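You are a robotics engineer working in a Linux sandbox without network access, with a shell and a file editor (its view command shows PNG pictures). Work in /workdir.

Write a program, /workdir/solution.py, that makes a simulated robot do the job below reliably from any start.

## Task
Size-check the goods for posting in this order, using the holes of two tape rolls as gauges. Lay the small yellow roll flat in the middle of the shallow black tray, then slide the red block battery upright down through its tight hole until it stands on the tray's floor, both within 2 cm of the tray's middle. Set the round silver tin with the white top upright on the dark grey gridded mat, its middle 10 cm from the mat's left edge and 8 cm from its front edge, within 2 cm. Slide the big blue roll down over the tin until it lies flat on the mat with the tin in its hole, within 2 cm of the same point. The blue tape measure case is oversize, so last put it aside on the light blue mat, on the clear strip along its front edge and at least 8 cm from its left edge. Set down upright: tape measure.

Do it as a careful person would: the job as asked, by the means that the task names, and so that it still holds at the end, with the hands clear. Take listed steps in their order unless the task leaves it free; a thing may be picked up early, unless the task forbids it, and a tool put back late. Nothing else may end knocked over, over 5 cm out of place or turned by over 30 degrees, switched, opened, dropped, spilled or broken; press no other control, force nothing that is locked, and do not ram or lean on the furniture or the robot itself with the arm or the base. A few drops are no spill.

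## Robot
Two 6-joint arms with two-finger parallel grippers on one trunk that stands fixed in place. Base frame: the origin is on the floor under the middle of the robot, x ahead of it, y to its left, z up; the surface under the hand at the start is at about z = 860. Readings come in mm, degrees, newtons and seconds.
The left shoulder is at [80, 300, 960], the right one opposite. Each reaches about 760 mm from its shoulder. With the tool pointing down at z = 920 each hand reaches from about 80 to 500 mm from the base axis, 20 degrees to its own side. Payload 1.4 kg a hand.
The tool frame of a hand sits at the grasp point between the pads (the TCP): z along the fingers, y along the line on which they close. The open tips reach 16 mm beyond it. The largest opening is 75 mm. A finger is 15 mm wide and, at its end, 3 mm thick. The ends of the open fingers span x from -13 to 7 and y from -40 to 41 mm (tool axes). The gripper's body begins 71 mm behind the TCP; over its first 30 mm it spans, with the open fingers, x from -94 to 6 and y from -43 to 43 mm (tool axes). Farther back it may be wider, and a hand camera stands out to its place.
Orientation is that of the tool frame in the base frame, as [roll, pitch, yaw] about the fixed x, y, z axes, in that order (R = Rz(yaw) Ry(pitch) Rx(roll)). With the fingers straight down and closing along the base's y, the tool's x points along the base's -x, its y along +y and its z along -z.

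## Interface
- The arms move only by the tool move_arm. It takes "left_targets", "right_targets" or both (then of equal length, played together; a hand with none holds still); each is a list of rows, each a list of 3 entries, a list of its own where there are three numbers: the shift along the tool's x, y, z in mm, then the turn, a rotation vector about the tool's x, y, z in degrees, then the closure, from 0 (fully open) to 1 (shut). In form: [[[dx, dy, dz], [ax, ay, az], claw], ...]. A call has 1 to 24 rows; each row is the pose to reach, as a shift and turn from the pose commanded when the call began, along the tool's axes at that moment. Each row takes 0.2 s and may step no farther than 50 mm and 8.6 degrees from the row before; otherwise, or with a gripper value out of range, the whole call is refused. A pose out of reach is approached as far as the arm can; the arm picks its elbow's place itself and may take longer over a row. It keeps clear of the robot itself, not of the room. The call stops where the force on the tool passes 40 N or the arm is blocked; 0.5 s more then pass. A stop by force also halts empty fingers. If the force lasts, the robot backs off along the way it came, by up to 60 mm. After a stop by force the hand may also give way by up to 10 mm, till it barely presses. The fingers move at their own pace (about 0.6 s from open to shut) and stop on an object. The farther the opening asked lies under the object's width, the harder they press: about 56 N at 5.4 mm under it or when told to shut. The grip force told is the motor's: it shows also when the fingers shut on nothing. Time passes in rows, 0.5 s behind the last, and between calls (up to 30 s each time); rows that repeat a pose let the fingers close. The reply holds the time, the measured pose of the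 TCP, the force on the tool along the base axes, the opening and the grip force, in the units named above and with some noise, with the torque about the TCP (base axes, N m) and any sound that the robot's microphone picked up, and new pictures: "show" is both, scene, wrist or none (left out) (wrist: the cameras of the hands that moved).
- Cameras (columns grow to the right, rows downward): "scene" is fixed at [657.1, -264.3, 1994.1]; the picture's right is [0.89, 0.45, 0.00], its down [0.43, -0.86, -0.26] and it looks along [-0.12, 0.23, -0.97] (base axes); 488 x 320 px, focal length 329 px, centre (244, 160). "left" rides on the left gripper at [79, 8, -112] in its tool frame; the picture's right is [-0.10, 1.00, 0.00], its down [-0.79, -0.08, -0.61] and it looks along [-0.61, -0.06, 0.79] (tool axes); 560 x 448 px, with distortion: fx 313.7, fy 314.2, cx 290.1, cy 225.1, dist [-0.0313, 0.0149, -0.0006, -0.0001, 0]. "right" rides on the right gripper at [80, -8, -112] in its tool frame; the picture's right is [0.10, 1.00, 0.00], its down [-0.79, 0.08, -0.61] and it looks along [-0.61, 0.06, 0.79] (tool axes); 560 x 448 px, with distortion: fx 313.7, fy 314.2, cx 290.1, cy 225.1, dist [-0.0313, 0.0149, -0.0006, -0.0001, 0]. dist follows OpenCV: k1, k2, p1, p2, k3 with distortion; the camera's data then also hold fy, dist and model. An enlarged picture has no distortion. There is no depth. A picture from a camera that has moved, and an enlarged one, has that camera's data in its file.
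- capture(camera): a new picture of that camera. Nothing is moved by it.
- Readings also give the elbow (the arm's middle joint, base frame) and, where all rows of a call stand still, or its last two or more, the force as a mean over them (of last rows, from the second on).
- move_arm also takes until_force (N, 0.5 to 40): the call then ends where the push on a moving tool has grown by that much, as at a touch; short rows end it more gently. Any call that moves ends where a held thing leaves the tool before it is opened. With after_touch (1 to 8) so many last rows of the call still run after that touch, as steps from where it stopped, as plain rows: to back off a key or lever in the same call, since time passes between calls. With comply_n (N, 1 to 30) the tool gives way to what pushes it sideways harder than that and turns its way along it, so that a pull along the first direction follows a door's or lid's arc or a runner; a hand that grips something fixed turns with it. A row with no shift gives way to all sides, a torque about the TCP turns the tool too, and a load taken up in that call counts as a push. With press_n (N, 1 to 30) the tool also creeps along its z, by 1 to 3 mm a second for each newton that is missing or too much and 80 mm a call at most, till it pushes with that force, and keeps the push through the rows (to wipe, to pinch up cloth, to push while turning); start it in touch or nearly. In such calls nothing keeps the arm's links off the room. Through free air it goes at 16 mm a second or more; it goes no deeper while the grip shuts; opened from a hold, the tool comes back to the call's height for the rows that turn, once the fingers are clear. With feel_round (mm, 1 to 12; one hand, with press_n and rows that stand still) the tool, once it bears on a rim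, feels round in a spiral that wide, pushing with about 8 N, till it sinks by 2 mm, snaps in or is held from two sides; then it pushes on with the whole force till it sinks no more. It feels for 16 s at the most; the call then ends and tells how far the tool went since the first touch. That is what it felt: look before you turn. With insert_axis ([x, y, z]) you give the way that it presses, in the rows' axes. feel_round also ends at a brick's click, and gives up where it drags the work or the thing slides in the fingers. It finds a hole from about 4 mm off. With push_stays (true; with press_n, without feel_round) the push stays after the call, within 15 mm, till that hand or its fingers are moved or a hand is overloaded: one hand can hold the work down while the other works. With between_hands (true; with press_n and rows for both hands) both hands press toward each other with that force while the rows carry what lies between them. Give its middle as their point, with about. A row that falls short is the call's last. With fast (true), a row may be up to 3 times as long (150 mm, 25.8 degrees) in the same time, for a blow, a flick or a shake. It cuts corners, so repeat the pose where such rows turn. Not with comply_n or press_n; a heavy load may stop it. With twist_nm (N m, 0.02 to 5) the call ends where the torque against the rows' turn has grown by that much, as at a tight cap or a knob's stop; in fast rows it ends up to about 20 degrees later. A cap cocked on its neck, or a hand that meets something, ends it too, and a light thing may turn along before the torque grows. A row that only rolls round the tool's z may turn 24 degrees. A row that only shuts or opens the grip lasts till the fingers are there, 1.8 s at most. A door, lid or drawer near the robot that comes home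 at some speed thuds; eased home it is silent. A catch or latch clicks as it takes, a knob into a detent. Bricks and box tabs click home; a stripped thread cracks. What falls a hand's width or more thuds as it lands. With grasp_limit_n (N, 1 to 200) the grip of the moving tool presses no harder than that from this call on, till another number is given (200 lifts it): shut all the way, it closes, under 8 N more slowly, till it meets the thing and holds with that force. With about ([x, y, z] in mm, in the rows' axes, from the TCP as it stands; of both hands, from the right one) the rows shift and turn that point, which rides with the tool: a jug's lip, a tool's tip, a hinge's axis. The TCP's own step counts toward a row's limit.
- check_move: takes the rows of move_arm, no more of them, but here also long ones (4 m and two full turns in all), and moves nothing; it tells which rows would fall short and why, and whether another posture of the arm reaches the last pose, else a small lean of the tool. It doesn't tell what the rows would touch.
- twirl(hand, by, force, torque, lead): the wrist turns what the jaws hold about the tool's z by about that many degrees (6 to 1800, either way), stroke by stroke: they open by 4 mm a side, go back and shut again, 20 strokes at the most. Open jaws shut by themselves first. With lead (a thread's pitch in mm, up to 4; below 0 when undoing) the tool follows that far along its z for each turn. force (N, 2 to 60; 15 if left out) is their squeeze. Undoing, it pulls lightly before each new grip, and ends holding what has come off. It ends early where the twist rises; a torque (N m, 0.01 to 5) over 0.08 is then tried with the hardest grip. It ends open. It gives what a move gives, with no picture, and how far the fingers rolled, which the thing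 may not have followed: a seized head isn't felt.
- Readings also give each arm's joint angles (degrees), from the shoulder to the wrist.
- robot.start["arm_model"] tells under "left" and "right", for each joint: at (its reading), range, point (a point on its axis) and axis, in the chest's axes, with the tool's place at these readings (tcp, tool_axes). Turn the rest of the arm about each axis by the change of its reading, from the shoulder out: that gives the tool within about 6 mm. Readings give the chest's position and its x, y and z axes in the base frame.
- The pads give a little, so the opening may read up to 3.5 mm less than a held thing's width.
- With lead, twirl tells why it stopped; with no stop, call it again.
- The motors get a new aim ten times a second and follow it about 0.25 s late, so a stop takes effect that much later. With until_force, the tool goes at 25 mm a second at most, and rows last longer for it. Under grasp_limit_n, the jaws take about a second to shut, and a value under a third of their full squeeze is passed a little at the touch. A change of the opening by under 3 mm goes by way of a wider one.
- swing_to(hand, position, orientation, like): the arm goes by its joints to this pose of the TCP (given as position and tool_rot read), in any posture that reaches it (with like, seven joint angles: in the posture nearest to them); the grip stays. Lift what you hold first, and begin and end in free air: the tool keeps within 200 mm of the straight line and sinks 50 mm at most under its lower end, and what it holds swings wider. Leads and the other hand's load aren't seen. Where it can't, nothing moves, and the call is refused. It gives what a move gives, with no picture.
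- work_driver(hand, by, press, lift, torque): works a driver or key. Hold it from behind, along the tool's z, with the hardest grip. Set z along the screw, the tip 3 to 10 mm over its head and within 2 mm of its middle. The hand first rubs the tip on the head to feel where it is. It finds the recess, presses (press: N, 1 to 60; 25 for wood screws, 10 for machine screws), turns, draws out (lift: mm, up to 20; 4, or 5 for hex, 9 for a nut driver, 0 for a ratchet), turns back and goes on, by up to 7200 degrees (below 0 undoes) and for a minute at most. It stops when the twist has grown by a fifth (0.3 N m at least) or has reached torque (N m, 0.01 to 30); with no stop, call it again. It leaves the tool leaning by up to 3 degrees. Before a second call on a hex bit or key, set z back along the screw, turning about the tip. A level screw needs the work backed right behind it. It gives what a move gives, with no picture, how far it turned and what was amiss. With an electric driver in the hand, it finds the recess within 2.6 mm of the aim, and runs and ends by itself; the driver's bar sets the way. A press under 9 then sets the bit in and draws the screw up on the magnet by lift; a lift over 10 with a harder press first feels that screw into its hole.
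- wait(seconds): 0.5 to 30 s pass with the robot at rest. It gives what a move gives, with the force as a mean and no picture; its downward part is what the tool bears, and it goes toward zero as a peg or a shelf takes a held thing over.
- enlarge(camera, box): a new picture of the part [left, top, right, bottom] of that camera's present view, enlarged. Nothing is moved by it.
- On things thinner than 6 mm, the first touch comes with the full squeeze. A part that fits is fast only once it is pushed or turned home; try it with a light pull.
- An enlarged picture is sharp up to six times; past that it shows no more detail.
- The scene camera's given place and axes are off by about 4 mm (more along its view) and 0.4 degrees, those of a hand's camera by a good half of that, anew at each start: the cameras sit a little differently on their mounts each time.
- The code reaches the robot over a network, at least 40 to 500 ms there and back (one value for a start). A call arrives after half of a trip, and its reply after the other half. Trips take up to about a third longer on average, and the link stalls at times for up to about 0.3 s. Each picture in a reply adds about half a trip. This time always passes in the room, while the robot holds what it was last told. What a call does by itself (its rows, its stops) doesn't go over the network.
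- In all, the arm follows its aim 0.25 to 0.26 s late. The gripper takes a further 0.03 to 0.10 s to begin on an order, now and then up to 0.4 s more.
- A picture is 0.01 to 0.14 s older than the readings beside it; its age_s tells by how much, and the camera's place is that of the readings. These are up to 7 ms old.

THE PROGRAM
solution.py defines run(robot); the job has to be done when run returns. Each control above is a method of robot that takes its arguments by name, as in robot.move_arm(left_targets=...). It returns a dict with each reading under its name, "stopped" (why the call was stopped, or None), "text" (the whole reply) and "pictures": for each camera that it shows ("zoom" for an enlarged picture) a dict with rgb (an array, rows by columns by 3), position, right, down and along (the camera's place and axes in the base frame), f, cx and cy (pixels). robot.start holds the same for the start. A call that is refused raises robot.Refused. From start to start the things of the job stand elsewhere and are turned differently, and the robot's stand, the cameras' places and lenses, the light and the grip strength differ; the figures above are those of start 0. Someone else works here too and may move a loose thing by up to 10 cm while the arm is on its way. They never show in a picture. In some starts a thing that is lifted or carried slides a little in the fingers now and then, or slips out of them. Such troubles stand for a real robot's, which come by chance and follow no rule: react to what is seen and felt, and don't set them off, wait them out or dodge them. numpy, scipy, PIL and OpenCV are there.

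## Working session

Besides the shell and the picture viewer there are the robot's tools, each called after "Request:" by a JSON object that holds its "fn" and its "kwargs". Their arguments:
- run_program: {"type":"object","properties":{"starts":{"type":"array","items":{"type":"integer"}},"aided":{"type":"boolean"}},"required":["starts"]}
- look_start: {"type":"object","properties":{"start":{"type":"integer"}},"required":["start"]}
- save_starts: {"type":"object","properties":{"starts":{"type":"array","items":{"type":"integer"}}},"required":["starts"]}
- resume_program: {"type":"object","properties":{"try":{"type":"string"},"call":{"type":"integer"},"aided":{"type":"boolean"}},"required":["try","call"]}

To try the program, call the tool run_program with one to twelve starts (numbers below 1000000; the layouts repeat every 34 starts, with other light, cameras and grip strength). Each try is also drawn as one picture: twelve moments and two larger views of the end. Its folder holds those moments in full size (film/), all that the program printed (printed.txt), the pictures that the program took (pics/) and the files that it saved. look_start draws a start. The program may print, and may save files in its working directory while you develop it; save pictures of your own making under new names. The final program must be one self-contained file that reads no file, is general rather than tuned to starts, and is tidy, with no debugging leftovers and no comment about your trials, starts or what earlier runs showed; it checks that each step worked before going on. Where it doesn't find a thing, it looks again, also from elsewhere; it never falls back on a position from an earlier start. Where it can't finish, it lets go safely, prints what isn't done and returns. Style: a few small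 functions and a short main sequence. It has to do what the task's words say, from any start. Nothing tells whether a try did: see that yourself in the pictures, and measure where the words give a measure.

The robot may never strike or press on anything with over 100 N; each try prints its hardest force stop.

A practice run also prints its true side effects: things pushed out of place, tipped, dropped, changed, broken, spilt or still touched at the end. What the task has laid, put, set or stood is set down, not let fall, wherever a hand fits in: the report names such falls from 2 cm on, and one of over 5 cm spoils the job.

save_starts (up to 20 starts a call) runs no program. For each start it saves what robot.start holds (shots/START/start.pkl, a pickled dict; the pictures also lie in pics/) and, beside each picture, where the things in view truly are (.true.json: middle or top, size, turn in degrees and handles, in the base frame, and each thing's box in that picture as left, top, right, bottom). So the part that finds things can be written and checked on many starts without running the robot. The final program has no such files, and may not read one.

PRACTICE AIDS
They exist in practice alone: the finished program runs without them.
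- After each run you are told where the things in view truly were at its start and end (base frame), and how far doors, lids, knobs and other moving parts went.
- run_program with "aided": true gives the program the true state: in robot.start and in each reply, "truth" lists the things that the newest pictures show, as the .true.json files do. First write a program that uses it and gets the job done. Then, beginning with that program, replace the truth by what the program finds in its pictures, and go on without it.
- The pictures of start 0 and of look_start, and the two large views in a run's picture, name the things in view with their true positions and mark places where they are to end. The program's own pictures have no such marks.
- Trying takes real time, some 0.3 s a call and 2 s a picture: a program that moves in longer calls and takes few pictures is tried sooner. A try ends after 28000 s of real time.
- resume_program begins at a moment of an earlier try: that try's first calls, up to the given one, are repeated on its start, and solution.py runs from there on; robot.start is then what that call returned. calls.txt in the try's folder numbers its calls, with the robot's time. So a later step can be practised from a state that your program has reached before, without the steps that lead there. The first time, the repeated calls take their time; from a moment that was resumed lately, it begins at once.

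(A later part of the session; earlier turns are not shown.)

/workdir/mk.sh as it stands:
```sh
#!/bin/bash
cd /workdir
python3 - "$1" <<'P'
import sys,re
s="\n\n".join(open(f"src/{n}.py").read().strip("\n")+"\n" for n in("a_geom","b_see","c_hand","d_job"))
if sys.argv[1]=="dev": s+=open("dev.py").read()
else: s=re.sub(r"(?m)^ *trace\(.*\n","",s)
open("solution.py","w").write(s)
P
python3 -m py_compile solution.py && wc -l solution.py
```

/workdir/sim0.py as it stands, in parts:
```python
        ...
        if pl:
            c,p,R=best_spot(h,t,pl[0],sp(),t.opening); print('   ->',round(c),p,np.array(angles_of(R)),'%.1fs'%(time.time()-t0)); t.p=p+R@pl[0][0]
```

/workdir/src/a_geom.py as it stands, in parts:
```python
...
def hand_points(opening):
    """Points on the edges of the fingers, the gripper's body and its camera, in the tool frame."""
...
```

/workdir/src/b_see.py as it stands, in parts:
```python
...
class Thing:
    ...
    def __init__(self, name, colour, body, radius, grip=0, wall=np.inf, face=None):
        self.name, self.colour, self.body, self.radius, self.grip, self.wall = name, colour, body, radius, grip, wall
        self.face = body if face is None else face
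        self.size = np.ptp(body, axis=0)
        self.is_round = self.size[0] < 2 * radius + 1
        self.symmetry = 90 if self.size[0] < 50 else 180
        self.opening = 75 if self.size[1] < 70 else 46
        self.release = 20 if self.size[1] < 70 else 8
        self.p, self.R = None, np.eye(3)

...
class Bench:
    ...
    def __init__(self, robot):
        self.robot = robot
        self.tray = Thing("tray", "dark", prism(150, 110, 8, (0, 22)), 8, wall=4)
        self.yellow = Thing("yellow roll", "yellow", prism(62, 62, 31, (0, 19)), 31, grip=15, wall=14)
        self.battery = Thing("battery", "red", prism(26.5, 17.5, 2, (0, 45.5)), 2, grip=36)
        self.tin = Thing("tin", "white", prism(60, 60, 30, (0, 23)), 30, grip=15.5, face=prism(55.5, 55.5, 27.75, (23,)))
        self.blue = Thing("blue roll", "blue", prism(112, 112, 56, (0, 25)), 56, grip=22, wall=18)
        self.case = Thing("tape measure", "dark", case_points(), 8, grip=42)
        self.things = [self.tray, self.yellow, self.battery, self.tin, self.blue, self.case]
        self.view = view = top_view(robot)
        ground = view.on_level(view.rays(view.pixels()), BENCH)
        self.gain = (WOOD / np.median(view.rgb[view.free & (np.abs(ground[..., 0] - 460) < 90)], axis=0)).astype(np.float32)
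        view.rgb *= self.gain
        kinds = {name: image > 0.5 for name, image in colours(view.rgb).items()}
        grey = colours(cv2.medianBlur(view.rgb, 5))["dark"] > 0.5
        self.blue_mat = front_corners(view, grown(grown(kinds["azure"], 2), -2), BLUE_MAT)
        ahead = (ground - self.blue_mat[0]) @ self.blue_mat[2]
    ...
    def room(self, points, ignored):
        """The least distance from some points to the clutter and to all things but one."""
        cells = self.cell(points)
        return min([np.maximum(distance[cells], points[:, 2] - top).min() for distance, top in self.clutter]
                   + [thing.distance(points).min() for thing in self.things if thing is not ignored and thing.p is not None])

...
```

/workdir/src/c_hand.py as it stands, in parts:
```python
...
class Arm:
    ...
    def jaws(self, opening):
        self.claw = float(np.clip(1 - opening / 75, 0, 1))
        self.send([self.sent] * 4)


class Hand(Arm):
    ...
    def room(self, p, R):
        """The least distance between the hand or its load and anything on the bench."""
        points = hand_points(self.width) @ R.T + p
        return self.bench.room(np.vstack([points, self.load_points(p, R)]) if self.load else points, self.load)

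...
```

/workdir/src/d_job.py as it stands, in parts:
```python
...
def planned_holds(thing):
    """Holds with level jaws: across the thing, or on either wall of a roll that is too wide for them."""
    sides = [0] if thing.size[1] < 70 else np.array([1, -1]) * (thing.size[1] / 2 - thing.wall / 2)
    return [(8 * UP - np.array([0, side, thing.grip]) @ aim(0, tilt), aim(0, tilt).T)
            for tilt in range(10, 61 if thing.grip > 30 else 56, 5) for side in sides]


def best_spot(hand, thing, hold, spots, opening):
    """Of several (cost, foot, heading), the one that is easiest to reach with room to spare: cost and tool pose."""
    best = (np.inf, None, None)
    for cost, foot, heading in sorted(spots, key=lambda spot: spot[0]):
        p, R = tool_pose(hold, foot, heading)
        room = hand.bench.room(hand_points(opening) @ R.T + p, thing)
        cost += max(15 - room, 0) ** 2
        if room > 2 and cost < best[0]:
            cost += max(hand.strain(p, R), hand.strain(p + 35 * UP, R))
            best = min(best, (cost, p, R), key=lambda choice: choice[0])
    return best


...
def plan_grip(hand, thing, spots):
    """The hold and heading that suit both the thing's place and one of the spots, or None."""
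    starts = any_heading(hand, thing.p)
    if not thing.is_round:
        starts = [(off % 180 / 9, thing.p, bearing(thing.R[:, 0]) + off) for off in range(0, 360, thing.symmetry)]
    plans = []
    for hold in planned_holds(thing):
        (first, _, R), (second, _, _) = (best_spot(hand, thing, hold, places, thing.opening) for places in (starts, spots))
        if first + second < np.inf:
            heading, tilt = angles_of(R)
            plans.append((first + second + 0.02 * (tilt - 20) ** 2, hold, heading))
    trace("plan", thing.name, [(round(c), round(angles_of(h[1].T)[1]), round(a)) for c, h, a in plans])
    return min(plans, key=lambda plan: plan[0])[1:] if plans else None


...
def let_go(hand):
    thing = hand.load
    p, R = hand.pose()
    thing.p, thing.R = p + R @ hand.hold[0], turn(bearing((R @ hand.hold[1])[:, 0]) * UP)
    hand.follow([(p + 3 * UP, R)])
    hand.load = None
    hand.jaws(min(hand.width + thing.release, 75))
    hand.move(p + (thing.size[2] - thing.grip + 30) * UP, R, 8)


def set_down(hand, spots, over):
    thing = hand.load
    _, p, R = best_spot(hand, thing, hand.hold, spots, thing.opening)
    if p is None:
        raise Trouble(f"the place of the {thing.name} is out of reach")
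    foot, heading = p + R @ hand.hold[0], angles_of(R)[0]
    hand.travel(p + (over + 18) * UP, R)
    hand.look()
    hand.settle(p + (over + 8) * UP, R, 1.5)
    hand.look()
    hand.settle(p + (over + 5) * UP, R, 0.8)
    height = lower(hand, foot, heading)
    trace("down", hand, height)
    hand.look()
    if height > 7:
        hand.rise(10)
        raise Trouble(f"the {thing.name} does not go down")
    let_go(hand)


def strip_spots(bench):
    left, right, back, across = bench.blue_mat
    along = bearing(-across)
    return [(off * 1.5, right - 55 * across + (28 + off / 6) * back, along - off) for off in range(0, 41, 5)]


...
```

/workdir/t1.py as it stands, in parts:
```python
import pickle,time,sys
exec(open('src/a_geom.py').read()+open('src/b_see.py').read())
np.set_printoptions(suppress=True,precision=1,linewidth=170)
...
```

```bash
cd /workdir; python3 - <<'E'
s=open('src/b_see.py').read()
s=s.replace('''        self.opening = 75 if self.size[1] < 70 else 46
        self.release = 20 if self.size[1] < 70 else 8
''','''        self.by_wall = self.size[1] > 70
        self.opening = 46 if self.by_wall else 75
        self.release = wall + 8 if self.by_wall else min(self.size[1] + 22, 75)
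        self.mate = None
''').replace('''        self.things = [self.tray''','''        self.battery.mate, self.blue.mate = self.yellow, self.tin
        self.things = [self.tray''').replace('''all things but one."""''','''all things that are not ignored."""''').replace('if thing is not ignored and','if thing not in ignored and')
open('src/b_see.py','w').write(s)
s=open('src/c_hand.py').read()
s=s.replace("if self.load else points, self.load)","if self.load else points, [self.load])")
open('src/c_hand.py','w').write(s)
s=open('src/d_job.py').read()
s=s.replace("sides = [0] if thing.size[1] < 70 else np.array([1, -1]) * (thing.size[1] / 2 - thing.wall / 2)","sides = np.array([1, -1]) * (thing.radius - thing.wall / 2) if thing.by_wall else [0]")
s=s.replace('''def best_spot(hand, thing, hold, spots, opening):''','''def best_spot(hand, thing, hold, spots, placing):''')
s=s.replace('''    best = (np.inf, None, None)
''','''    best = (np.inf, None, None)
    points, ignored = hand_points(thing.opening), [thing]
    if placing:
        points, ignored = np.vstack([hand_points(thing.release), thing.body @ hold[1].T + hold[0]]), [thing, thing.mate]
''').replace("hand.bench.room(hand_points(opening) @ R.T + p, thing)","hand.bench.room(points @ R.T + p, ignored)")
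s=s.replace('''        (first, _, R), (second, _, _) = (best_spot(hand, thing, hold, places, thing.opening) for places in (starts, spots))
''','''        first, _, R = best_spot(hand, thing, hold, starts, placing=False)
        second = best_spot(hand, thing, hold, spots, placing=True)[0]
''').replace("spots, thing.opening)","spots, placing=True)").replace("hand.jaws(min(hand.width + thing.release, 75))","hand.jaws(thing.release)")
s=s.replace('''    return [(off * 1.5, right - 55 * across + (28 + off / 6) * back, along - off) for off in range(0, 41, 5)]''','''    return [(1.5 * off + (70 - margin) / 5, right - margin * across + (26 + off / 5) * back, along - off)
            for off in range(0, 46, 5) for margin in (43, 55, 70)]''')
open('src/d_job.py','w').write(s)
E
./mk.sh dev; sed -i 's/t.opening)/True)/' sim0.py; python3 sim0.py
```

```text
918 solution.py
yellow roll [(10, 25, 17), (4, 30, 17), (7, 35, 17), (12, 40, 17), (17, 45, 17), (22, 50, 17), (33, 55, 17)]
   -> 2 [524.5  -3.6 884.9] [17.4 30. ] 0.4s
battery [(8, 30, -90), (9, 35, -90), (13, 40, -90), (18, 45, -90), (23, 50, -90), (35, 55, 0), (42, 60, 0)]
   -> 0 [525.   -4.5 905.9] [32.4 30. ] 0.3s
tin [(13, 45, 7), (18, 50, 7), (25, 55, 7)]
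   -> 0 [692.4 272.1 883.2] [-2.5 45. ] 0.7s
blue roll [(93, 40, -15), (93, 40, -15), (13, 45, -15), (13, 45, -15), (18, 50, -15), (18, 50, -15), (25, 55, -15), (25, 55, -15)]
   -> 0 [690.3 225.2 889.7] [-2.5 45. ] 1.4s
tape measure [(182, 55, -68), (191, 60, -68)]
   -> 155 [ 681.3 -121.5  910.6] [45.7 55. ] 0.6s
yellow roll [(8, 15, 17), (2, 20, 17), (3, 25, 17), (4, 30, 17), (7, 35, 17), (12, 40, 17), (17, 45, 17), (23, 50, 17), (37, 55, 2)]
   -> 2 [473.4  -7.4 885.5] [20.2 20. ] 0.2s
battery [(5, 20, -247), (5, 25, -247), (7, 30, -247), (10, 35, -247), (15, 40, -247), (23, 45, 23), (28, 50, 23), (35, 55, 23), (42, 60, 23)]
   -> 0 [473.7  -8.  906.5] [35.2 20. ] 0.3s
tin [(5, 35, 7), (8, 40, 7), (15, 45, 7), (20, 50, 7), (27, 55, 7)]
   -> 0 [641.7 268.  884.1] [-3.2 35. ] 0.4s
blue roll [(7, 30, -13), (7, 30, -13), (5, 35, -13), (5, 35, -13), (8, 40, -13), (8, 40, -13), (13, 45, -13), (13, 45, -13), (18, 50, -13), (18, 50, -13), (25, 55, -13), (25, 55, -13)]
   -> 0 [644.3 314.9 890.6] [-3.2 35. ] 0.7s
tape measure [(161, 40, -66), (154, 45, -66), (159, 50, -66), (165, 55, -66), (171, 60, -66)]
   -> 138 [ 629.5 -126.4  911.7] [45.7 45. ] 0.5s
yellow roll [(33, 15, 19), (2, 20, 19), (3, 25, 19), (4, 30, 19), (7, 35, 19), (12, 40, 19), (17, 45, 19), (24, 50, 34), (37, 55, 34)]
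   -> 2 [481.3 -12.3 885.5] [19.3 20. ] 0.2s
battery [(1, 20, -6), (1, 25, -6), (3, 30, -6), (5, 35, -6), (9, 40, -6), (13, 45, -6), (19, 50, -6), (25, 55, -6), (33, 60, -6)]
   -> 0 [481.7 -12.9 906.5] [34.3 20. ] 0.3s
tin [(5, 35, 6), (8, 40, 6), (13, 45, 6), (18, 50, 6), (25, 55, 6)]
   -> 0 [650.4 262.8 884.1] [-3.6 35. ] 0.4s
blue roll [(103, 30, -18), (103, 30, -18), (6, 35, -18), (6, 35, -18), (8, 40, -18), (8, 40, -18), (13, 45, -18), (13, 45, -18), (18, 50, -18), (18, 50, -18), (25, 55, -18), (25, 55, -18)]
   -> 1 [647.4 215.8 890.6] [-3.6 35. ] 0.8s
tape measure [(203, 45, -57), (208, 50, -57), (215, 55, -57), (222, 60, -57)]
   -> 188 [ 637.3 -129.9  911.7] [51. 45.] 0.5s
```

```bash
cd /workdir; python3 - <<'E'
s=open('src/d_job.py').read()
s=s.replace('''    points, ignored = hand_points(thing.opening), [thing]
    if placing:
        points, ignored = np.vstack([hand_points(thing.release), thing.body @ hold[1].T + hold[0]]), [thing, thing.mate]
''','''    points, load = hand_points(thing.release if placing else thing.opening), thing.body @ hold[1].T + hold[0]
''').replace('''        room = hand.bench.room(points @ R.T + p, ignored)
''','''        room = hand.bench.room(points @ R.T + p, [thing, placing and thing.mate])
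        if placing:
            room = min(room, hand.bench.room(load @ R.T + p, [thing, thing.mate]) + 7)
''')
open('src/d_job.py','w').write(s)
E
./mk.sh dev; python3 sim0.py | grep -A1 tape
```

```text
918 solution.py
tape measure [(105, 55, -68), (114, 60, -68)]
   -> 78 [ 681.3 -121.5  910.6] [45.7 55. ] 1.2s
--
tape measure [(98, 40, -66), (91, 45, -66), (96, 50, -66), (102, 55, -66), (80, 60, -66)]
   -> 43 [ 625.8 -129.1  910. ] [75.7 60. ] 0.9s
--
tape measure [(98, 45, -57), (103, 50, -57), (110, 55, -57), (117, 60, -57)]
   -> 83 [ 637.3 -129.9  911.7] [51. 45.] 0.9s
```

Request:
{"fn": "run_program", "kwargs": {"starts": [0], "aided": true}}

```text
start 0: the program ran to its end; ended at 300 s after 199 calls; force stops 0; side effects: tape measure was let fall 4 cm into its place; picture: runs/008_start0/film.png
truly, at the start (base frame, mm): insulating tape middle [563.0, -150.0, 869.0], turned -162.0 degrees; antistatic tray top [530.0, -10.0, 863.0], turned -90.0 degrees; block battery middle [458.0, -341.0, 884.0], turned 90.0 degrees; alcohol pad tin middle [548.0, 353.0, 871.0], turned 97.0 degrees; gridded bench mat middle [844.0, 63.0, 861.0], turned -90.0 degrees; masking tape middle [532.0, 167.0, 872.0], turned 135.0 degrees; tape measure middle [546.0, -395.0, 893.0], turned -71.0 degrees; blue mat front top [677.0, -25.0, 864.0], turned -90.0 degrees; fine screwdriver middle [621.0, -376.0, 865.0], turned 92.0 degrees; fine screwdriver middle [638.0, -380.0, 865.0], turned 90.0 degrees; fine screwdriver middle [655.0, -384.0, 865.0], turned 88.0 degrees; antistatic tray middle [530.0, -10.0, 871.0], turned -90.0 degrees; solder reel middle [692.0, -405.0, 873.0], turned -90.0 degrees; green test board middle [735.0, -335.0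, 865.0], turned -86.0 degrees; four-port controller board middle [726.0, 76.0, 882.0], turned -90.0 degrees; antistatic brush middle [640.0, 620.0, 868.0], turned 0.0 degrees
truly, at the end (base frame, mm): insulating tape middle [532.0, -8.0, 873.0], turned -162.0 degrees; antistatic tray top [530.0, -10.0, 863.0], turned -90.0 degrees; block battery middle [531.0, -9.0, 888.0], turned -148.0 degrees; alcohol pad tin middle [585.0, 317.0, 871.0], turned 93.0 degrees; gridded bench mat middle [844.0, 63.0, 861.0], turned -90.0 degrees; masking tape middle [588.0, 322.0, 874.0], turned 153.0 degrees; tape measure middle [536.0, -346.0, 893.0], turned -63.0 degrees; blue mat front top [677.0, -25.0, 864.0], turned -90.0 degrees; cleaning cloth middle [468.0, 768.0, 861.0], its own corners [[382.0, 843.0, 861.0], [393.0, 686.0, 861.0], [550.0, 695.0, 861.0], [539.0, 852.0, 861.0]], 100% lying open
truly, parts that move: disc hub turns from 0 (shut) to 360 (open) degrees: -0 at the start, -0 to -0 on the way, -0 at the end; fan push switch slides from 0 (shut) to 3 (open) mm: -0 at the start, -0 to -0 on the way, -0 at the end; fan rotor turns from 0 (shut) to 360 (open) degrees: 0 at the start, 0 to 0 on the way, 0 at the end; reset lever turns from 0 (shut) to 22 (open) degrees: -0 at the start, -0 to -0 on the way, -0 at the end
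88 the left arm was stopped: stopped in row 8 (left hand): the held thing left the tool; the commanded pose is now the measured one
172 the right arm was stopped: stopped in row 11 (right hand): the held thing left the tool; the commanded pose is now the measured one
calls 199 clock 299.6 cpu 26
```

```bash
cd /workdir; cut -c1-200 runs/008_start0/trace.txt | head -150
```

```text
   1     at [398.  299.6 999.4] [ 0. 10.] err [-2.  -0.4 -0.6] [-0.  0.  0.] lag [-0.3 -0.2 -1.2  0.6 -0.   0.2] F [-2.7, -0.1, -2.8] w 75.0 J3 82
   2     at [ 151.6  603.4 1005.5] [72.1 11.2] err [1.6 3.4 5.5] [ 1.1 -0.4  0.1] lag [-0.4 -0.5  0.7 -0.1 -0.3 -0.4] F [0.7, 4.0, 2.0] w 75.0 J3 88
   3     at [ 399.9 -299.9  999.5] [-0.1 10. ] err [-0.1  0.1 -0.5] [-0.1  0.  -0.1] lag [ 0.2 -0.6 -0.6  0.5  0.1  0.1] F [3.2, -0.5, 0.3] w 75.1 J3 81
   4     at [ 150.8 -597.6 1000.3] [-71.9  10.3] err [0.8 2.4 0.3] [-0.3 -0.2  0.1] lag [-0.4  0.1 -0.5  0.1 -0.2 -0.4] F [1.5, -4.1, 1.6] w 75.1 J3 90
  13 find tray 1.00 [528.3  -2.4 860. ] 90 map-true [-1.7  7.6  0. ] yaw -90.0 tilt 0
  13 find yellow roll 1.00 [ 561.7 -143.2  860. ] 0 map-true [-1.3  6.8  0. ] yaw -162.0 tilt 0
  13 find battery 0.86 [ 457. -335.  860.] 90 map-true [-1.  6.  0.] yaw 90.0 tilt 0
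  13 find tin 0.99 [547.  361.6 860. ] 0 map-true [-1.   8.6  0. ] yaw 97.0 tilt 0
  13 find blue roll 1.00 [530.2 175.2 860. ] 0 map-true [-1.8  8.2  0. ] yaw 135.0 tilt 0
  13 find tape measure 0.77 [ 543.  -389.6  860. ] 112 map-true [-3.   5.4  0. ] yaw -71.0 tilt 1
  13 plan yellow roll [(10, 25, 17), (4, 30, 17), (7, 35, 17), (12, 40, 17), (17, 45, 17), (22, 50, 17), (33, 55, 17)]
  16     at [ 539.  -150.3  929.2] [17.2 29.8] err [0.3 0.  0.3] [ 0.   0.2 -0.1] lag [ 0.1  0.4  0.7 -0.7  0.3 -0. ] F [0.6, -0.1, 2.4] w 75.1 J3 74
  17   locate 291 / 302 [ 2.3  5.  -1.3 -2.2 -0.6  2.1]
  17 look right fix shift [ 1.3  7.1 -1.7] twist [ 0.9  0.  -3. ]
  17 find yellow roll 0.96 [ 561.2 -143.3  860. ] 0 map-true [-1.8  6.7  0. ] yaw -162.0 tilt 0
  18     at [ 557.2 -146.4  910.4] [17.3 30. ] err [-0.2 -1.8 -3.5] [-0.3 -0.1 -0. ] lag [-0.3  0.7 -1.   0.1 -0.5  0.3] F [-4.6, -0.3, 0.9] w 75.1 J3 71
  19     at [ 560.1 -142.   915.4] [17.6 30.7] err [2.7 2.6 1.5] [ 0.4 -0.6  0.2] lag [-0.   0.5 -0.5  0.5 -0.2  0.3] F [-10.0, -2.8, -1.9] w 75.1 J3 70
  20     at [ 558.8 -145.   915.5] [17.3 30.2] err [ 1.4 -0.4  1.6] [ 0.2 -0.2 -0. ] lag [-0.2 -0.6  0.2  0.4  0.2  0.2] F [7.1, 2.3, 1.2] w 75.1 J3 70
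  21     at [ 558.4 -143.4  915. ] [17.3 30.2] err [1.  1.2 1.1] [ 0.2 -0.2 -0. ] lag [ 0.  -0.7  0.5  0.1  0.3  0.1] F [0.0, -0.9, -0.6] w 75.1 J3 70
  22   locate 277 / 298 [-0.1  0.6 -0.6 -0.1  0.1  0. ]
  22 look right fix shift [ 1.1  7.7 -2.5] twist [ 1.   0.1 -3. ]
  22 find yellow roll 0.93 [ 561.2 -143.4  860. ] 0 map-true [-1.8  6.6  0. ] yaw -162.0 tilt 0
  23     at [ 557.5 -146.6  881.4] [17.  29.8] err [ 0.1 -2.1 -0.6] [ 0.   0.3 -0.3] lag [-0.1  0.5  0.7 -0.5  0.4 -0.2] F [0.7, -0.4, 1.7] w 75.1 J3 75
  24     at [ 557.2 -145.4  882. ] [17.4 29.8] err [-0.2 -0.9  0. ] [-0.2  0.1  0. ] lag [ 0.1 -0.4  0.8 -0.8  0.3 -0.1] F [0.7, -0.3, 0.1] w 75.1 J3 75
  26   locate 378 / 402 [-0.3 -0.3 -0.1  0.1 -0.   0. ]
  26 look right fix shift [ 0.8  7.5 -2.5] twist [ 0.9  0.1 -3. ]
  26   load foot [ 561.7 -144.4  859.5] map-true [-1.3  6.6 -0.5] tilt 0
  26 find yellow roll 0.62 [ 561.9 -144.1  860. ] 0 map-true [-1.1  6.9  0. ] yaw -162.0 tilt 0
  26 hold [ 7.   0.3 20.7] up [-28.9  -0.1 -49.5] width 60.9
  27     at [ 554.4 -145.8  898.6] [17.4 29.2] err [-3.3 -0.2 -7.8] [-0.4  1.   0.2] lag [ 0.  -1.  -1.1  0.7  0.2 -0. ] F [0.4, 0.0, -2.7] w 60.9 J3 72
  28     at [524.5  -2.9 907.5] [17.4 30.6] err [0.3 1.1 5.1] [ 0.1 -0.3 -0. ] lag [ 0.  -0.1  0.6 -0.7  0.2  0.1] F [2.7, 1.4, 0.9] w 60.9 J3 58
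  29   locate 83 / 108 [ 0.2 -0.7 -1.1  0.  -0.2  0.1]
  29 look right fix shift [ 1.2  7.  -3.1] twist [ 0.9 -0.2 -3.1]
  29   load foot [529.3  -1.8 885.6] map-true [-0.7  7.2  0.6] tilt 1
  30     at [525.   -4.7 892.8] [17.2 30.4] err [ 0.8 -0.7  0.4] [ 0.2 -0.1 -0.2] lag [-0.1  0.4  0.4 -0.5 -0.   0.1] F [-6.4, -3.5, -0.3] w 60.9 J3 61
  31   locate 85 / 118 [-1.3  1.2  0.3 -0.1 -0.1  0.1]
  31 look right fix shift [-0.1  8.4 -2.7] twist [ 0.9 -0.2 -3.3]
  31   load foot [527.9  -1.7 871.9] map-true [-2.1  6.3  0.9] tilt 0
  32     at [524.5  -4.3 889.3] [17.4 30.2] err [ 0.3 -0.4 -0.1] [-0.   0.1 -0. ] lag [-0.2  0.2  0.9 -1.  -0.1 -0.2] F [3.8, 3.0, 1.6] w 60.9 J3 61
  33     at [524.8  -3.2 886.3] [17.5 30.5] err [0.6 0.7 0. ] [ 0.1 -0.2  0. ] lag [ 0.1 -0.3  0.9 -0.8  0.3  0. ] F [4.3, 2.5, 2.5] w 60.9 J3 61
  34     at [527.8  -2.2 886.2] [17.4 31.3] err [3.6 1.7 2.9] [ 0.6 -0.9 -0. ] lag [ 0.1  0.   1.1 -0.2  0.4  0.2] F [3.2, 3.4, 3.7] w 60.9 J3 62
  35     at [526.9  -0.8 886.1] [17.4 31.4] err [2.7 3.1 2.9] [ 0.5 -1.  -0.1] lag [-0.   0.5  1.1  0.7  0.2  0.1] F [5.1, 3.9, 4.4] w 60.9 J3 62
  35 down 1.7
  36   locate 63 / 97 [ 1.  -0.4  0.1  0.   0.  -0.2]
  36 look right fix shift [ 1.   7.6 -2.6] twist [ 1.  -0.2 -3.1]
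  36   load foot [532.4   0.1 864.7] map-true [-1.6  7.1  0.7] tilt 1
  37     at [527.1  -2.8 886.3] [17. 31.] err [-0.8 -1.2 -2.8] [-0.1  0.3 -0.2] lag [ 0.   0.  -0.1  0.8  0.2 -0.1] F [-6.6, -3.6, -1.6] w 60.9 J3 62
  39     at [526.5  -2.7 917.4] [17.3 30.8] err [-1.4 -1.1 -2.7] [-0.4  0.4  0.1] lag [ 0.1 -0.1 -0.5  0.7 -0.2 -0.1] F [-3.7, -1.4, -1.7] w 75.1 J3 55
  40     at [ 398.8 -302.  1000.9] [-0.1  9.6] err [-1.2 -2.   0.9] [-0.1  0.4 -0.1] lag [-0.1 -0.9  0.7  0.3 -0.3 -0. ] F [6.8, 0.9, 2.4] w 75.1 J3 80
  41     at [ 148.9 -596.6  999.4] [-72.2   9.4] err [-1.1  3.4 -0.6] [ 0.6  0.1 -0.2] lag [-0.3 -0.6  0.3 -0.2 -0.3  0. ] F [0.6, 0.3, -0.7] w 75.1 J3 86
  43 find yellow roll 0.98 [530.5  -0.4 863. ] 0 map-true [-1.5  7.6 -1. ] yaw -162.0 tilt 0
  43 plan battery [(8, 30, -90), (9, 35, -90), (13, 40, -90), (18, 45, -90), (23, 50, -90), (35, 55, 0), (42, 60, 0)]
  45     at [ 454.  -309.4  954.6] [-89.8  29.9] err [-2.9  1.6 -0.8] [ 0.1  0.3 -0. ] lag [-0.1  0.7 -0.7  0.4  0.3 -0. ] F [0.2, -0.2, -0.9] w 75.1 J3 77
  46   locate 231 / 232 [-6.8 -2.1  0.6 -0.4 -1.6  0.5]
  46 look right fix shift [-3.1  5.2 -0.9] twist [-0.6 -0.5 -2.7]
  46 find battery 0.85 [ 457.1 -335.   860. ] 92 map-true [-0.9  6.   0. ] yaw 90.0 tilt 0
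  47     at [ 457.  -331.6  940.4] [-88.8  30.1] err [-0.  -0.7 -0. ] [-0.  -0.1 -0.3] lag [-0.3  0.8 -0.  -0.1 -0.2 -0.4] F [-0.1, 0.4, 1.7] w 75.1 J3 77
  48   locate 258 / 260 [-0.3  1.6 -0.  -0.   0.1  0.2]
  48 look right fix shift [-3.1  6.8 -0.9] twist [-0.6 -0.5 -2.9]
  48 find battery 0.87 [ 457.  -334.9  860. ] 90 map-true [-1.   6.1  0. ] yaw 90.0 tilt 0
  49     at [ 458.2 -331.6  903.2] [-89.3  30.2] err [ 1.2 -0.7  0.3] [-0.2  0.3  0.3] lag [-0.3  0.4  0.7 -0.4 -0.3  0.5] F [0.0, 0.7, 1.6] w 75.1 J3 83
  51   locate 369 / 371 [-0.3  0.5 -0.2 -0.1  0.   0. ]
  51 look right fix shift [-3.3  7.3 -1. ] twist [-0.6 -0.6 -2.9]
  51   load foot [ 457.7 -335.9  858.6] map-true [-1.3  5.1 -1.4] tilt 1
  51 find battery 0.96 [ 458.4 -335.5  860. ] 91 map-true [-0.6  5.5  0. ] yaw 90.0 tilt 1
  51 hold [17.7  0.7 37.8] up [-28.6  -0.4 -49.6] width 16.5
  52     at [ 456.2 -332.   924. ] [-89.7  30.1] err [-1.8 -0.1 -2.5] [-0.1  0.4 -0.2] lag [-0.1 -0.8 -0.6  0.4 -0.2  0.2] F [5.1, 1.0, -2.0] w 16.5 J3 79
  53     at [525.3  -1.2 941.3] [32.3 29.9] err [-2.4  1.5 -0.2] [ 0.   0.1 -0.1] lag [ 0.   0.9 -1.4  0.7 -0.3 -0.4] F [-5.6, -5.0, -1.9] w 16.5 J3 42
  54   locate 117 / 139 [ 4.   3.9  0.2 -1.9 -0.2 -0.9]
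  54 look right fix shift [ 1.9  7.7 -2.9] twist [ 1.3  0.2 -2.9]
  54   load foot [533.4   0.1 897.9] map-true [-0.6  7.1  3.9] tilt 2
  55     at [527.7  -1.5 929.4] [32.7 29.6] err [ 0.1  1.1 -2.1] [-0.5  0.2  0.2] lag [-0.3 -1.1  0.5 -0.7 -0.5 -0.3] F [11.8, 7.9, 2.6] w 16.5 J3 49
  56     at [527.7  -3.3 930.1] [32.6 29.6] err [ 0.1 -0.7 -1.4] [0.1 0.5 0.1] lag [-0.1 -1.5  1.  -1.1 -0.1  0.1] F [5.7, 4.2, 1.7] w 16.5 J3 50
  57     at [527.1  -1.8 930.9] [32.6 30. ] err [-0.5  0.8 -0.6] [0.1 0.  0.1] lag [ 0.  -1.5  0.7 -0.9  0.1  0.1] F [3.2, 2.4, 0.0] w 16.5 J3 51
  58   locate 106 / 128 [-0.2  0.2 -0.5 -0.   0.3  0.4]
  58 look right fix shift [ 1.   8.5 -3.9] twist [ 1.   0.5 -3.2]
  58   load foot [528.7   1.5 888.5] map-true [-0.3  7.5  3.5] tilt 0
  59     at [528.1  -3.5 929.5] [32.6 30.3] err [ 0.4 -0.9  1. ] [ 0.3 -0.1  0.1] lag [-0.1 -1.1  0.4 -0.7  0.6  0.4] F [7.6, 4.4, 0.6] w 16.5 J3 52
  60     at [527.6  -2.4 928.8] [32.4 30.3] err [-0.1  0.2  0.3] [-0.  -0.3 -0.1] lag [ 0.   0.1 -0.5  0.1  0.3  0.3] F [5.2, 4.1, 1.7] w 16.5 J3 52
  61     at [528.5  -4.4 927.5] [32.2 30.1] err [ 0.8 -1.8  1.7] [-0.1 -0.2 -0.3] lag [-0.2  0.3  0.2 -0.8 -0.2  0.1] F [-8.9, -5.2, -3.3] w 16.5 J3 52
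  62     at [527.9  -1.2 925. ] [32.6 30.3] err [0.2 1.4 0.5] [ 0.1 -0.3  0.1] lag [ 0.   0.3  0.3 -0.5 -0.2  0.1] F [7.3, 3.5, 1.8] w 16.5 J3 53
  63     at [528.6  -3.4 922.1] [32.3 30.1] err [ 0.9 -0.8  0.1] [ 0.1 -0.  -0.2] lag [-0.2  0.2  0.4 -0.7 -0.2  0.1] F [-0.2, 0.4, 0.5] w 16.5 J3 53
  64     at [527.5  -1.6 919.9] [32.6 30.1] err [-0.2  1.   0.8] [ 0.  -0.1  0.1] lag [ 0.  -0.3  0.6 -0.9 -0.2 -0.1] F [5.8, 3.4, 1.1] w 16.5 J3 54
  65     at [528.1  -3.8 914.7] [32.3 29.9] err [ 0.4 -1.2 -2.2] [ 0.1  0.2 -0.2] lag [-0.1 -0.8  0.2 -0.6 -0.1  0.1] F [4.5, 3.7, 0.8] w 16.5 J3 55
  66     at [527.3  -2.1 910.4] [32.4 30. ] err [-0.4  0.5 -1.3] [ 0.   0.  -0.1] lag [ 0.1 -1.   0.3 -0.7  0.2 -0.3] F [10.7, 6.0, 1.3] w 16.5 J3 56
  67     at [530.7  -2.5 909.3] [32.3 30.8] err [3.  0.1 1.9] [ 0.4 -0.7 -0.2] lag [-0.1 -0.9  0.5 -0.2 -0.1 -0.4] F [11.3, 7.4, 2.1] w 16.5 J3 57
  68     at [529.   -0.7 908.4] [32.5 30.8] err [1.3 1.9 2.1] [ 0.4 -0.7 -0. ] lag [ 0.   0.3  0.3  0.6 -0.2 -0.5] F [6.8, 4.2, 3.0] w 16.5 J3 57
  68 down 3.9
  69   locate 89 / 110 [ 0.2 -0.1  0.1  0.1 -0.3 -0.2]
  69 look right fix shift [ 1.8  8.  -3.2] twist [ 1.2  0.2 -3. ]
  69   load foot [533.3   1.4 867.4] map-true [0.3 8.4 3.4] tilt 1
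  70     at [527.6  -2.5 909.6] [32.2 30.1] err [-2.2 -1.3 -2.3] [-0.5  0.9  0. ] lag [ 0.  -0.1  0.3 -0.5 -0.2 -0.5] F [-5.8, -4.0, -2.6] w 16.5 J3 56
  72     at [529.9  -1.4 950.7] [32.4 31.2] err [ 0.1 -0.2  2.3] [-0.  -0.1  0.1] lag [ 0.2  0.3  0.3 -0.3  0.3  0.3] F [-8.2, -6.3, -3.5] w 39.4 J3 46
  73     at [ 399.5 -300.5 1001.1] [-0.2 10.6] err [-0.5 -0.5  1.1] [ 0.  -0.6 -0.2] lag [-0.1 -0.3  0.1  0.6 -0.1 -0.3] F [6.3, -0.4, 2.6] w 39.4 J3 82
  74     at [ 148.4 -598.  1001.9] [-71.9  10.2] err [-1.6  2.   1.9] [-0.3  0.2  0.1] lag [-0.3 -0.3  0.2 -0.1 -0.4 -0.1] F [1.2, -3.2, 2.3] w 39.4 J3 87
  76 find battery 0.79 [530.3  -0.9 863. ] 43 map-true [-0.7  8.1 -1. ] yaw -148.0 tilt 0
  76 plan tin [(13, 45, 7), (18, 50, 7), (25, 55, 7)]
  78     at [519.3 358.7 926. ] [ 7.  34.1] err [-2.3  0.3 -5.7] [ 0.1  0.9 -0.2] lag [ 0.3  0.3  0.3 -0.3  0.2  0.6] F [-3.3, 0.4, 0.8] w 75.0 J3 94
  79   locate 354 / 365 [-6.3 14.6  2.4  0.3 -2.1 -1.5]
  79 look left fix shift [-4.5 11.5  7.2] twist [ 0.8 -2.1  1.2]
  79 find tin 0.90 [544. 361. 860.] 0 map-true [-4.  8.  0.] yaw 97.0 tilt 0
  80     at [537.2 360.9 915.9] [ 7.4 44.5] err [-1.2  0.7 -0.8] [-0.3  0.4  0.2] lag [ 0.5  0.3  0.9 -0.9  0.5  0.3] F [-4.9, 0.0, 1.4] w 75.0 J3 102
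  81   locate 295 / 327 [-0.5  0.2  1.  -0.1 -0.  -0. ]
  81 look left fix shift [-5.  11.6  8.2] twist [ 0.9 -2.1  1.1]
  81 find tin 0.91 [543.5 360.7 860. ] 0 map-true [-4.5  7.7  0. ] yaw 97.0 tilt 0
  82     at [536.  358.7 878.9] [ 7.2 45. ] err [-1.9 -1.2 -2.3] [ 0.2 -0.  -0. ] lag [ 0.2  0.8  0.  -0.2  0.3  0. ] F [-5.5, -0.7, 1.0] w 75.0 J3 108
  83     at [535.6 360.3 877.3] [ 7.3 44.7] err [-2.3  0.4 -3.9] [0.  0.3 0.1] lag [ 0.   0.7 -0.7  0.3 -0.1  0. ] F [-1.5, -0.2, -0.3] w 75.0 J3 108
  84     at [537.7 358.6 880.7] [ 7.1 44.9] err [-0.2 -1.3 -0.5] [ 0.   0.1 -0.1] lag [ 0.1  0.1 -0.7  0.3 -0.2 -0. ] F [1.1, 0.3, -0.8] w 75.0 J3 107
  86   locate 371 / 400 [ 0.2 -0.6 -0.6  0.1  0.1  0.1]
  86 look left fix shift [-4.9 11.3  7.4] twist [ 0.8 -2.1  1.2]
  86   load foot [543.  359.2 858.8] map-true [-5.   9.2 -1.2] tilt 0
  86 find tin 0.88 [549.4 358.5 860. ] 0 map-true [1.4 8.5 0. ] yaw 96.0 tilt 0
  86 hold [ 5.7 -1.6 22.5] up [-40.4   0.2 -40.7] width 59.0
  87     at [534.3 357.7 898.7] [ 7.2 43.9] err [-3.2 -0.8 -6.3] [0.  0.9 0. ] lag [-0.  -0.9 -1.2  0.1 -0.3 -0. ] F [-0.6, 0.6, -3.8] w 59.0 J3 105
  88 STOP stopped in row 8 (left hand): the held thing left the tool; the commanded pose is now the measured one | ['clock: 140.1', 'stopped in row 8 (left hand): the held thing left the tool; the com
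  88 PRINT the left arm was stopped: stopped in row 8 (left hand): the held thing left the tool; the commanded pose is now the measured one
  89     at [687.8 273.7 908.5] [-2.3 45.4] err [ 1.5 -0.2  8.5] [ 0.2 -0.6  0.2] lag [ 0.1  0.8  1.  -0.6 -0.1 -0.3] F [-10.2, 0.5, -0.2] w 0.0 J3 40
  90   locate 368 / 383 [-0.6 -0.5 -0.8  0.1  0.2 -0.1]
  90 look left fix shift [-5.6 10.7  6.1] twist [ 0.7 -1.9  1.3]
  90   load foot [701.9 270.8 891.8] map-true [116.9 -50.2  31.8] tilt 0
  91     at [683.3 275.6 889.9] [-2.4 44.7] err [-3.   1.7 -0.1] [0.2 0.1 0.1] lag [-0.1  0.3  0.2 -0.1 -0.3 -0.2] F [6.7, -0.8, 0.9] w 0.0 J3 46
  92     at [685.3 272.2 893.2] [-2.8 45.1] err [-1.  -1.7  3.2] [-0.1 -0.3 -0.3] lag [ 0.1  1.3 -1.   0.5 -0.1  0.3] F [-8.8, 1.0, -1.5] w 0.0 J3 45
  93     at [687.4 275.2 892.8] [-2.2 45.1] err [1.1 1.3 2.8] [ 0.  -0.3  0.3] lag [-0.1  1.3 -0.6  0.4  0.1  0.2] F [-10.1, 0.0, -0.9] w 0.0 J3 43
  94     at [687.6 273.4 890. ] [-2.7 45. ] err [ 1.3 -0.5  0. ] [-0.1 -0.2 -0.2] lag [ 0.2  1.1  0.2 -0.1 -0.1 -0.2] F [-13.2, 0.1, -1.4] w 0.0 J3 43
  95   locate 285 / 338 [-0.2 -0.7 -0.1  0.1 -0.1  0. ]
  95 look left fix shift [-5.8 10.   6.1] twist [ 0.7 -1.9  1.3]
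  95   load foot [699.1 269.5 870. ] map-true [114.1 -51.5  10. ] tilt 0
  96     at [687.1 274.7 889.9] [-2.5 45. ] err [0.8 0.8 2.9] [ 0.1 -0.3  0. ] lag [-0.3  1.   0.4 -0.3 -0.2 -0.2] F [-3.7, -0.5, 1.2] w 0.0 J3 44
  97     at [685.3 273.1 882.4] [-2.8 44.5] err [-1.  -0.8 -4.6] [-0.2  0.2 -0.3] lag [ 0.1  1.4 -0.5  0.4  0.   0.3] F [7.3, -0.4, 1.5] w 0.0 J3 45
  98     at [685.9 273.3 884.1] [-2.4 44.1] err [-0.4 -0.6 -2.9] [0.2 0.6 0.2] lag [ 0.   0.5  0.8 -0.7 -0.2  0.1] F [-8.8, 1.3, -1.5] w 0.0 J3 43
  99     at [687.8 274.8 885. ] [-2.4 44.8] err [ 1.5  0.9 -2. ] [ 0.  -0.1  0.1] lag [-0.2 -0.4  1.4 -0.7 -0.4 -0.3] F [0.6, -0.1, 0.3] w 0.0 J3 43
 100     at [684.4 272.8 880.7] [-2.7 44.2] err [-1.9 -1.1 -6.3] [ 0.   0.5 -0.2] lag [ 0.  -0.5  0.4  0.1 -0.4 -0.3] F [10.1, -0.8, -0.2] w 0.0 J3 45
 101     at [683.9 275.6 881.7] [-2.4 43.9] err [-2.4  1.7 -5.3] [0.2 0.8 0.2] lag [-0.2 -0.8  0.2 -0.2 -0.1 -0. ] F [-5.1, 0.5, -2.4] w 0.0 J3 44
 102     at [685.7 271.5 881. ] [-2.8 44.6] err [-0.6 -2.4  2.3] [-0.1  0.1 -0.2] lag [-0.1 -0.8  1.5 -1.3 -0.3  0.1] F [-2.9, 0.5, -0.8] w 0.0 J3 45
 103     at [686.7 274.9 879.5] [-2.5 45.5] err [0.4 1.  1.5] [-0.1 -0.8  0.1] lag [-0.2  0.4 -0.3  0.4  0.1 -0.1] F [7.4, -0.9, 1.1] w 0.0 J3 48
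 104     at [685.4 273.2 880.9] [-2.6 45. ] err [-0.9 -0.7  4.4] [-0.  -0.3 -0.1] lag [ 0.1  1.3 -1.   0.5  0.1 -0.1] F [3.0, -0.5, -0.2] w 0.0 J3 47
 105     at [687.3 275.3 880.3] [-2.3 44.7] err [1.  1.4 2.4] [0.1 0.  0.2] lag [-0.2  0.9  0.4 -0.5 -0.1 -0.1] F [-13.4, 0.6, -1.1] w 0.0 J3 44
 105 down -1.7
 106   locate 266 / 328 [-0.1 -1.5 -0.1 -0.   0.1 -0.4]
 106 look left fix shift [-6.   7.7  5.9] twist [ 1.  -1.9  1.5]
 106   load foot [699.  271.1 860.5] map-true [114.  -49.9   0.5] tilt 0
 107     at [686.4 273.4 882.7] [-2.7 44.5] err [-0.8  0.2 -0.8] [ 0.   0.3 -0. ] lag [-0.2  0.7 -0.4  0.  -0.1 -0.1] F [-7.0, -0.5, -1.8] w 0.0 J3 44
 109     at [686.6 275.4 909.9] [-2.5 43.9] err [-0.6  2.2 -8.1] [0.  0.9 0.2] lag [-0.1  0.4 -0.  -0.1 -0.1 -0.3] F [-2.9, -0.5, -0.3] w 75.1 J3 33
 110     at [ 400.2  299.7 1001.8] [-0.2 10. ] err [ 0.2 -0.3  1.8] [-0.1  0.  -0.2] lag [-0.3  0.   0.7 -0.1 -0.3  0.3] F [1.9, -0.7, 0.3] w 75.1 J3 78
 111     at [148.2 599.7 996.2] [72.1  9.5] err [-1.8 -0.3 -3.8] [-0.7 -0.3  0.1] lag [ 0.2 -0.2  0.1  0.1  0.3  0.2] F [3.3, 6.3, 1.9] w 75.1 J3 90
 113 find tin 0.98 [584.7 330.1 860. ] 0 map-true [-0.3  9.1  0. ] yaw 94.0 tilt 0
 113 plan blue roll [(25, 10, -45), (13, 15, -15), (10, 15, -15), (2, 20, -15), (2, 20, -15), (1, 25, -15), (1, 25, -15), (2, 30, -15), (3, 30, -15), (5, 35, -15), (5, 35, -15), (8, 40, -15), (9, 40, 
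 115     at [517.5 224.9 932.8] [-15.3  24.5] err [-2.1 -1.8 -2.4] [ 0.1  0.5 -0.4] lag [ 0.   1.  -0.4 -0.4 -0.  -0.1] F [-3.5, 0.5, -0.9] w 46.0 J3 73
 116   locate 213 / 241 [ 2.1 -0.6 -1.8  0.3 -0.3  0.3]
 116 look left fix shift [-3.3  8.1  4.6] twist [ 0.5 -2.1  1.3]
```

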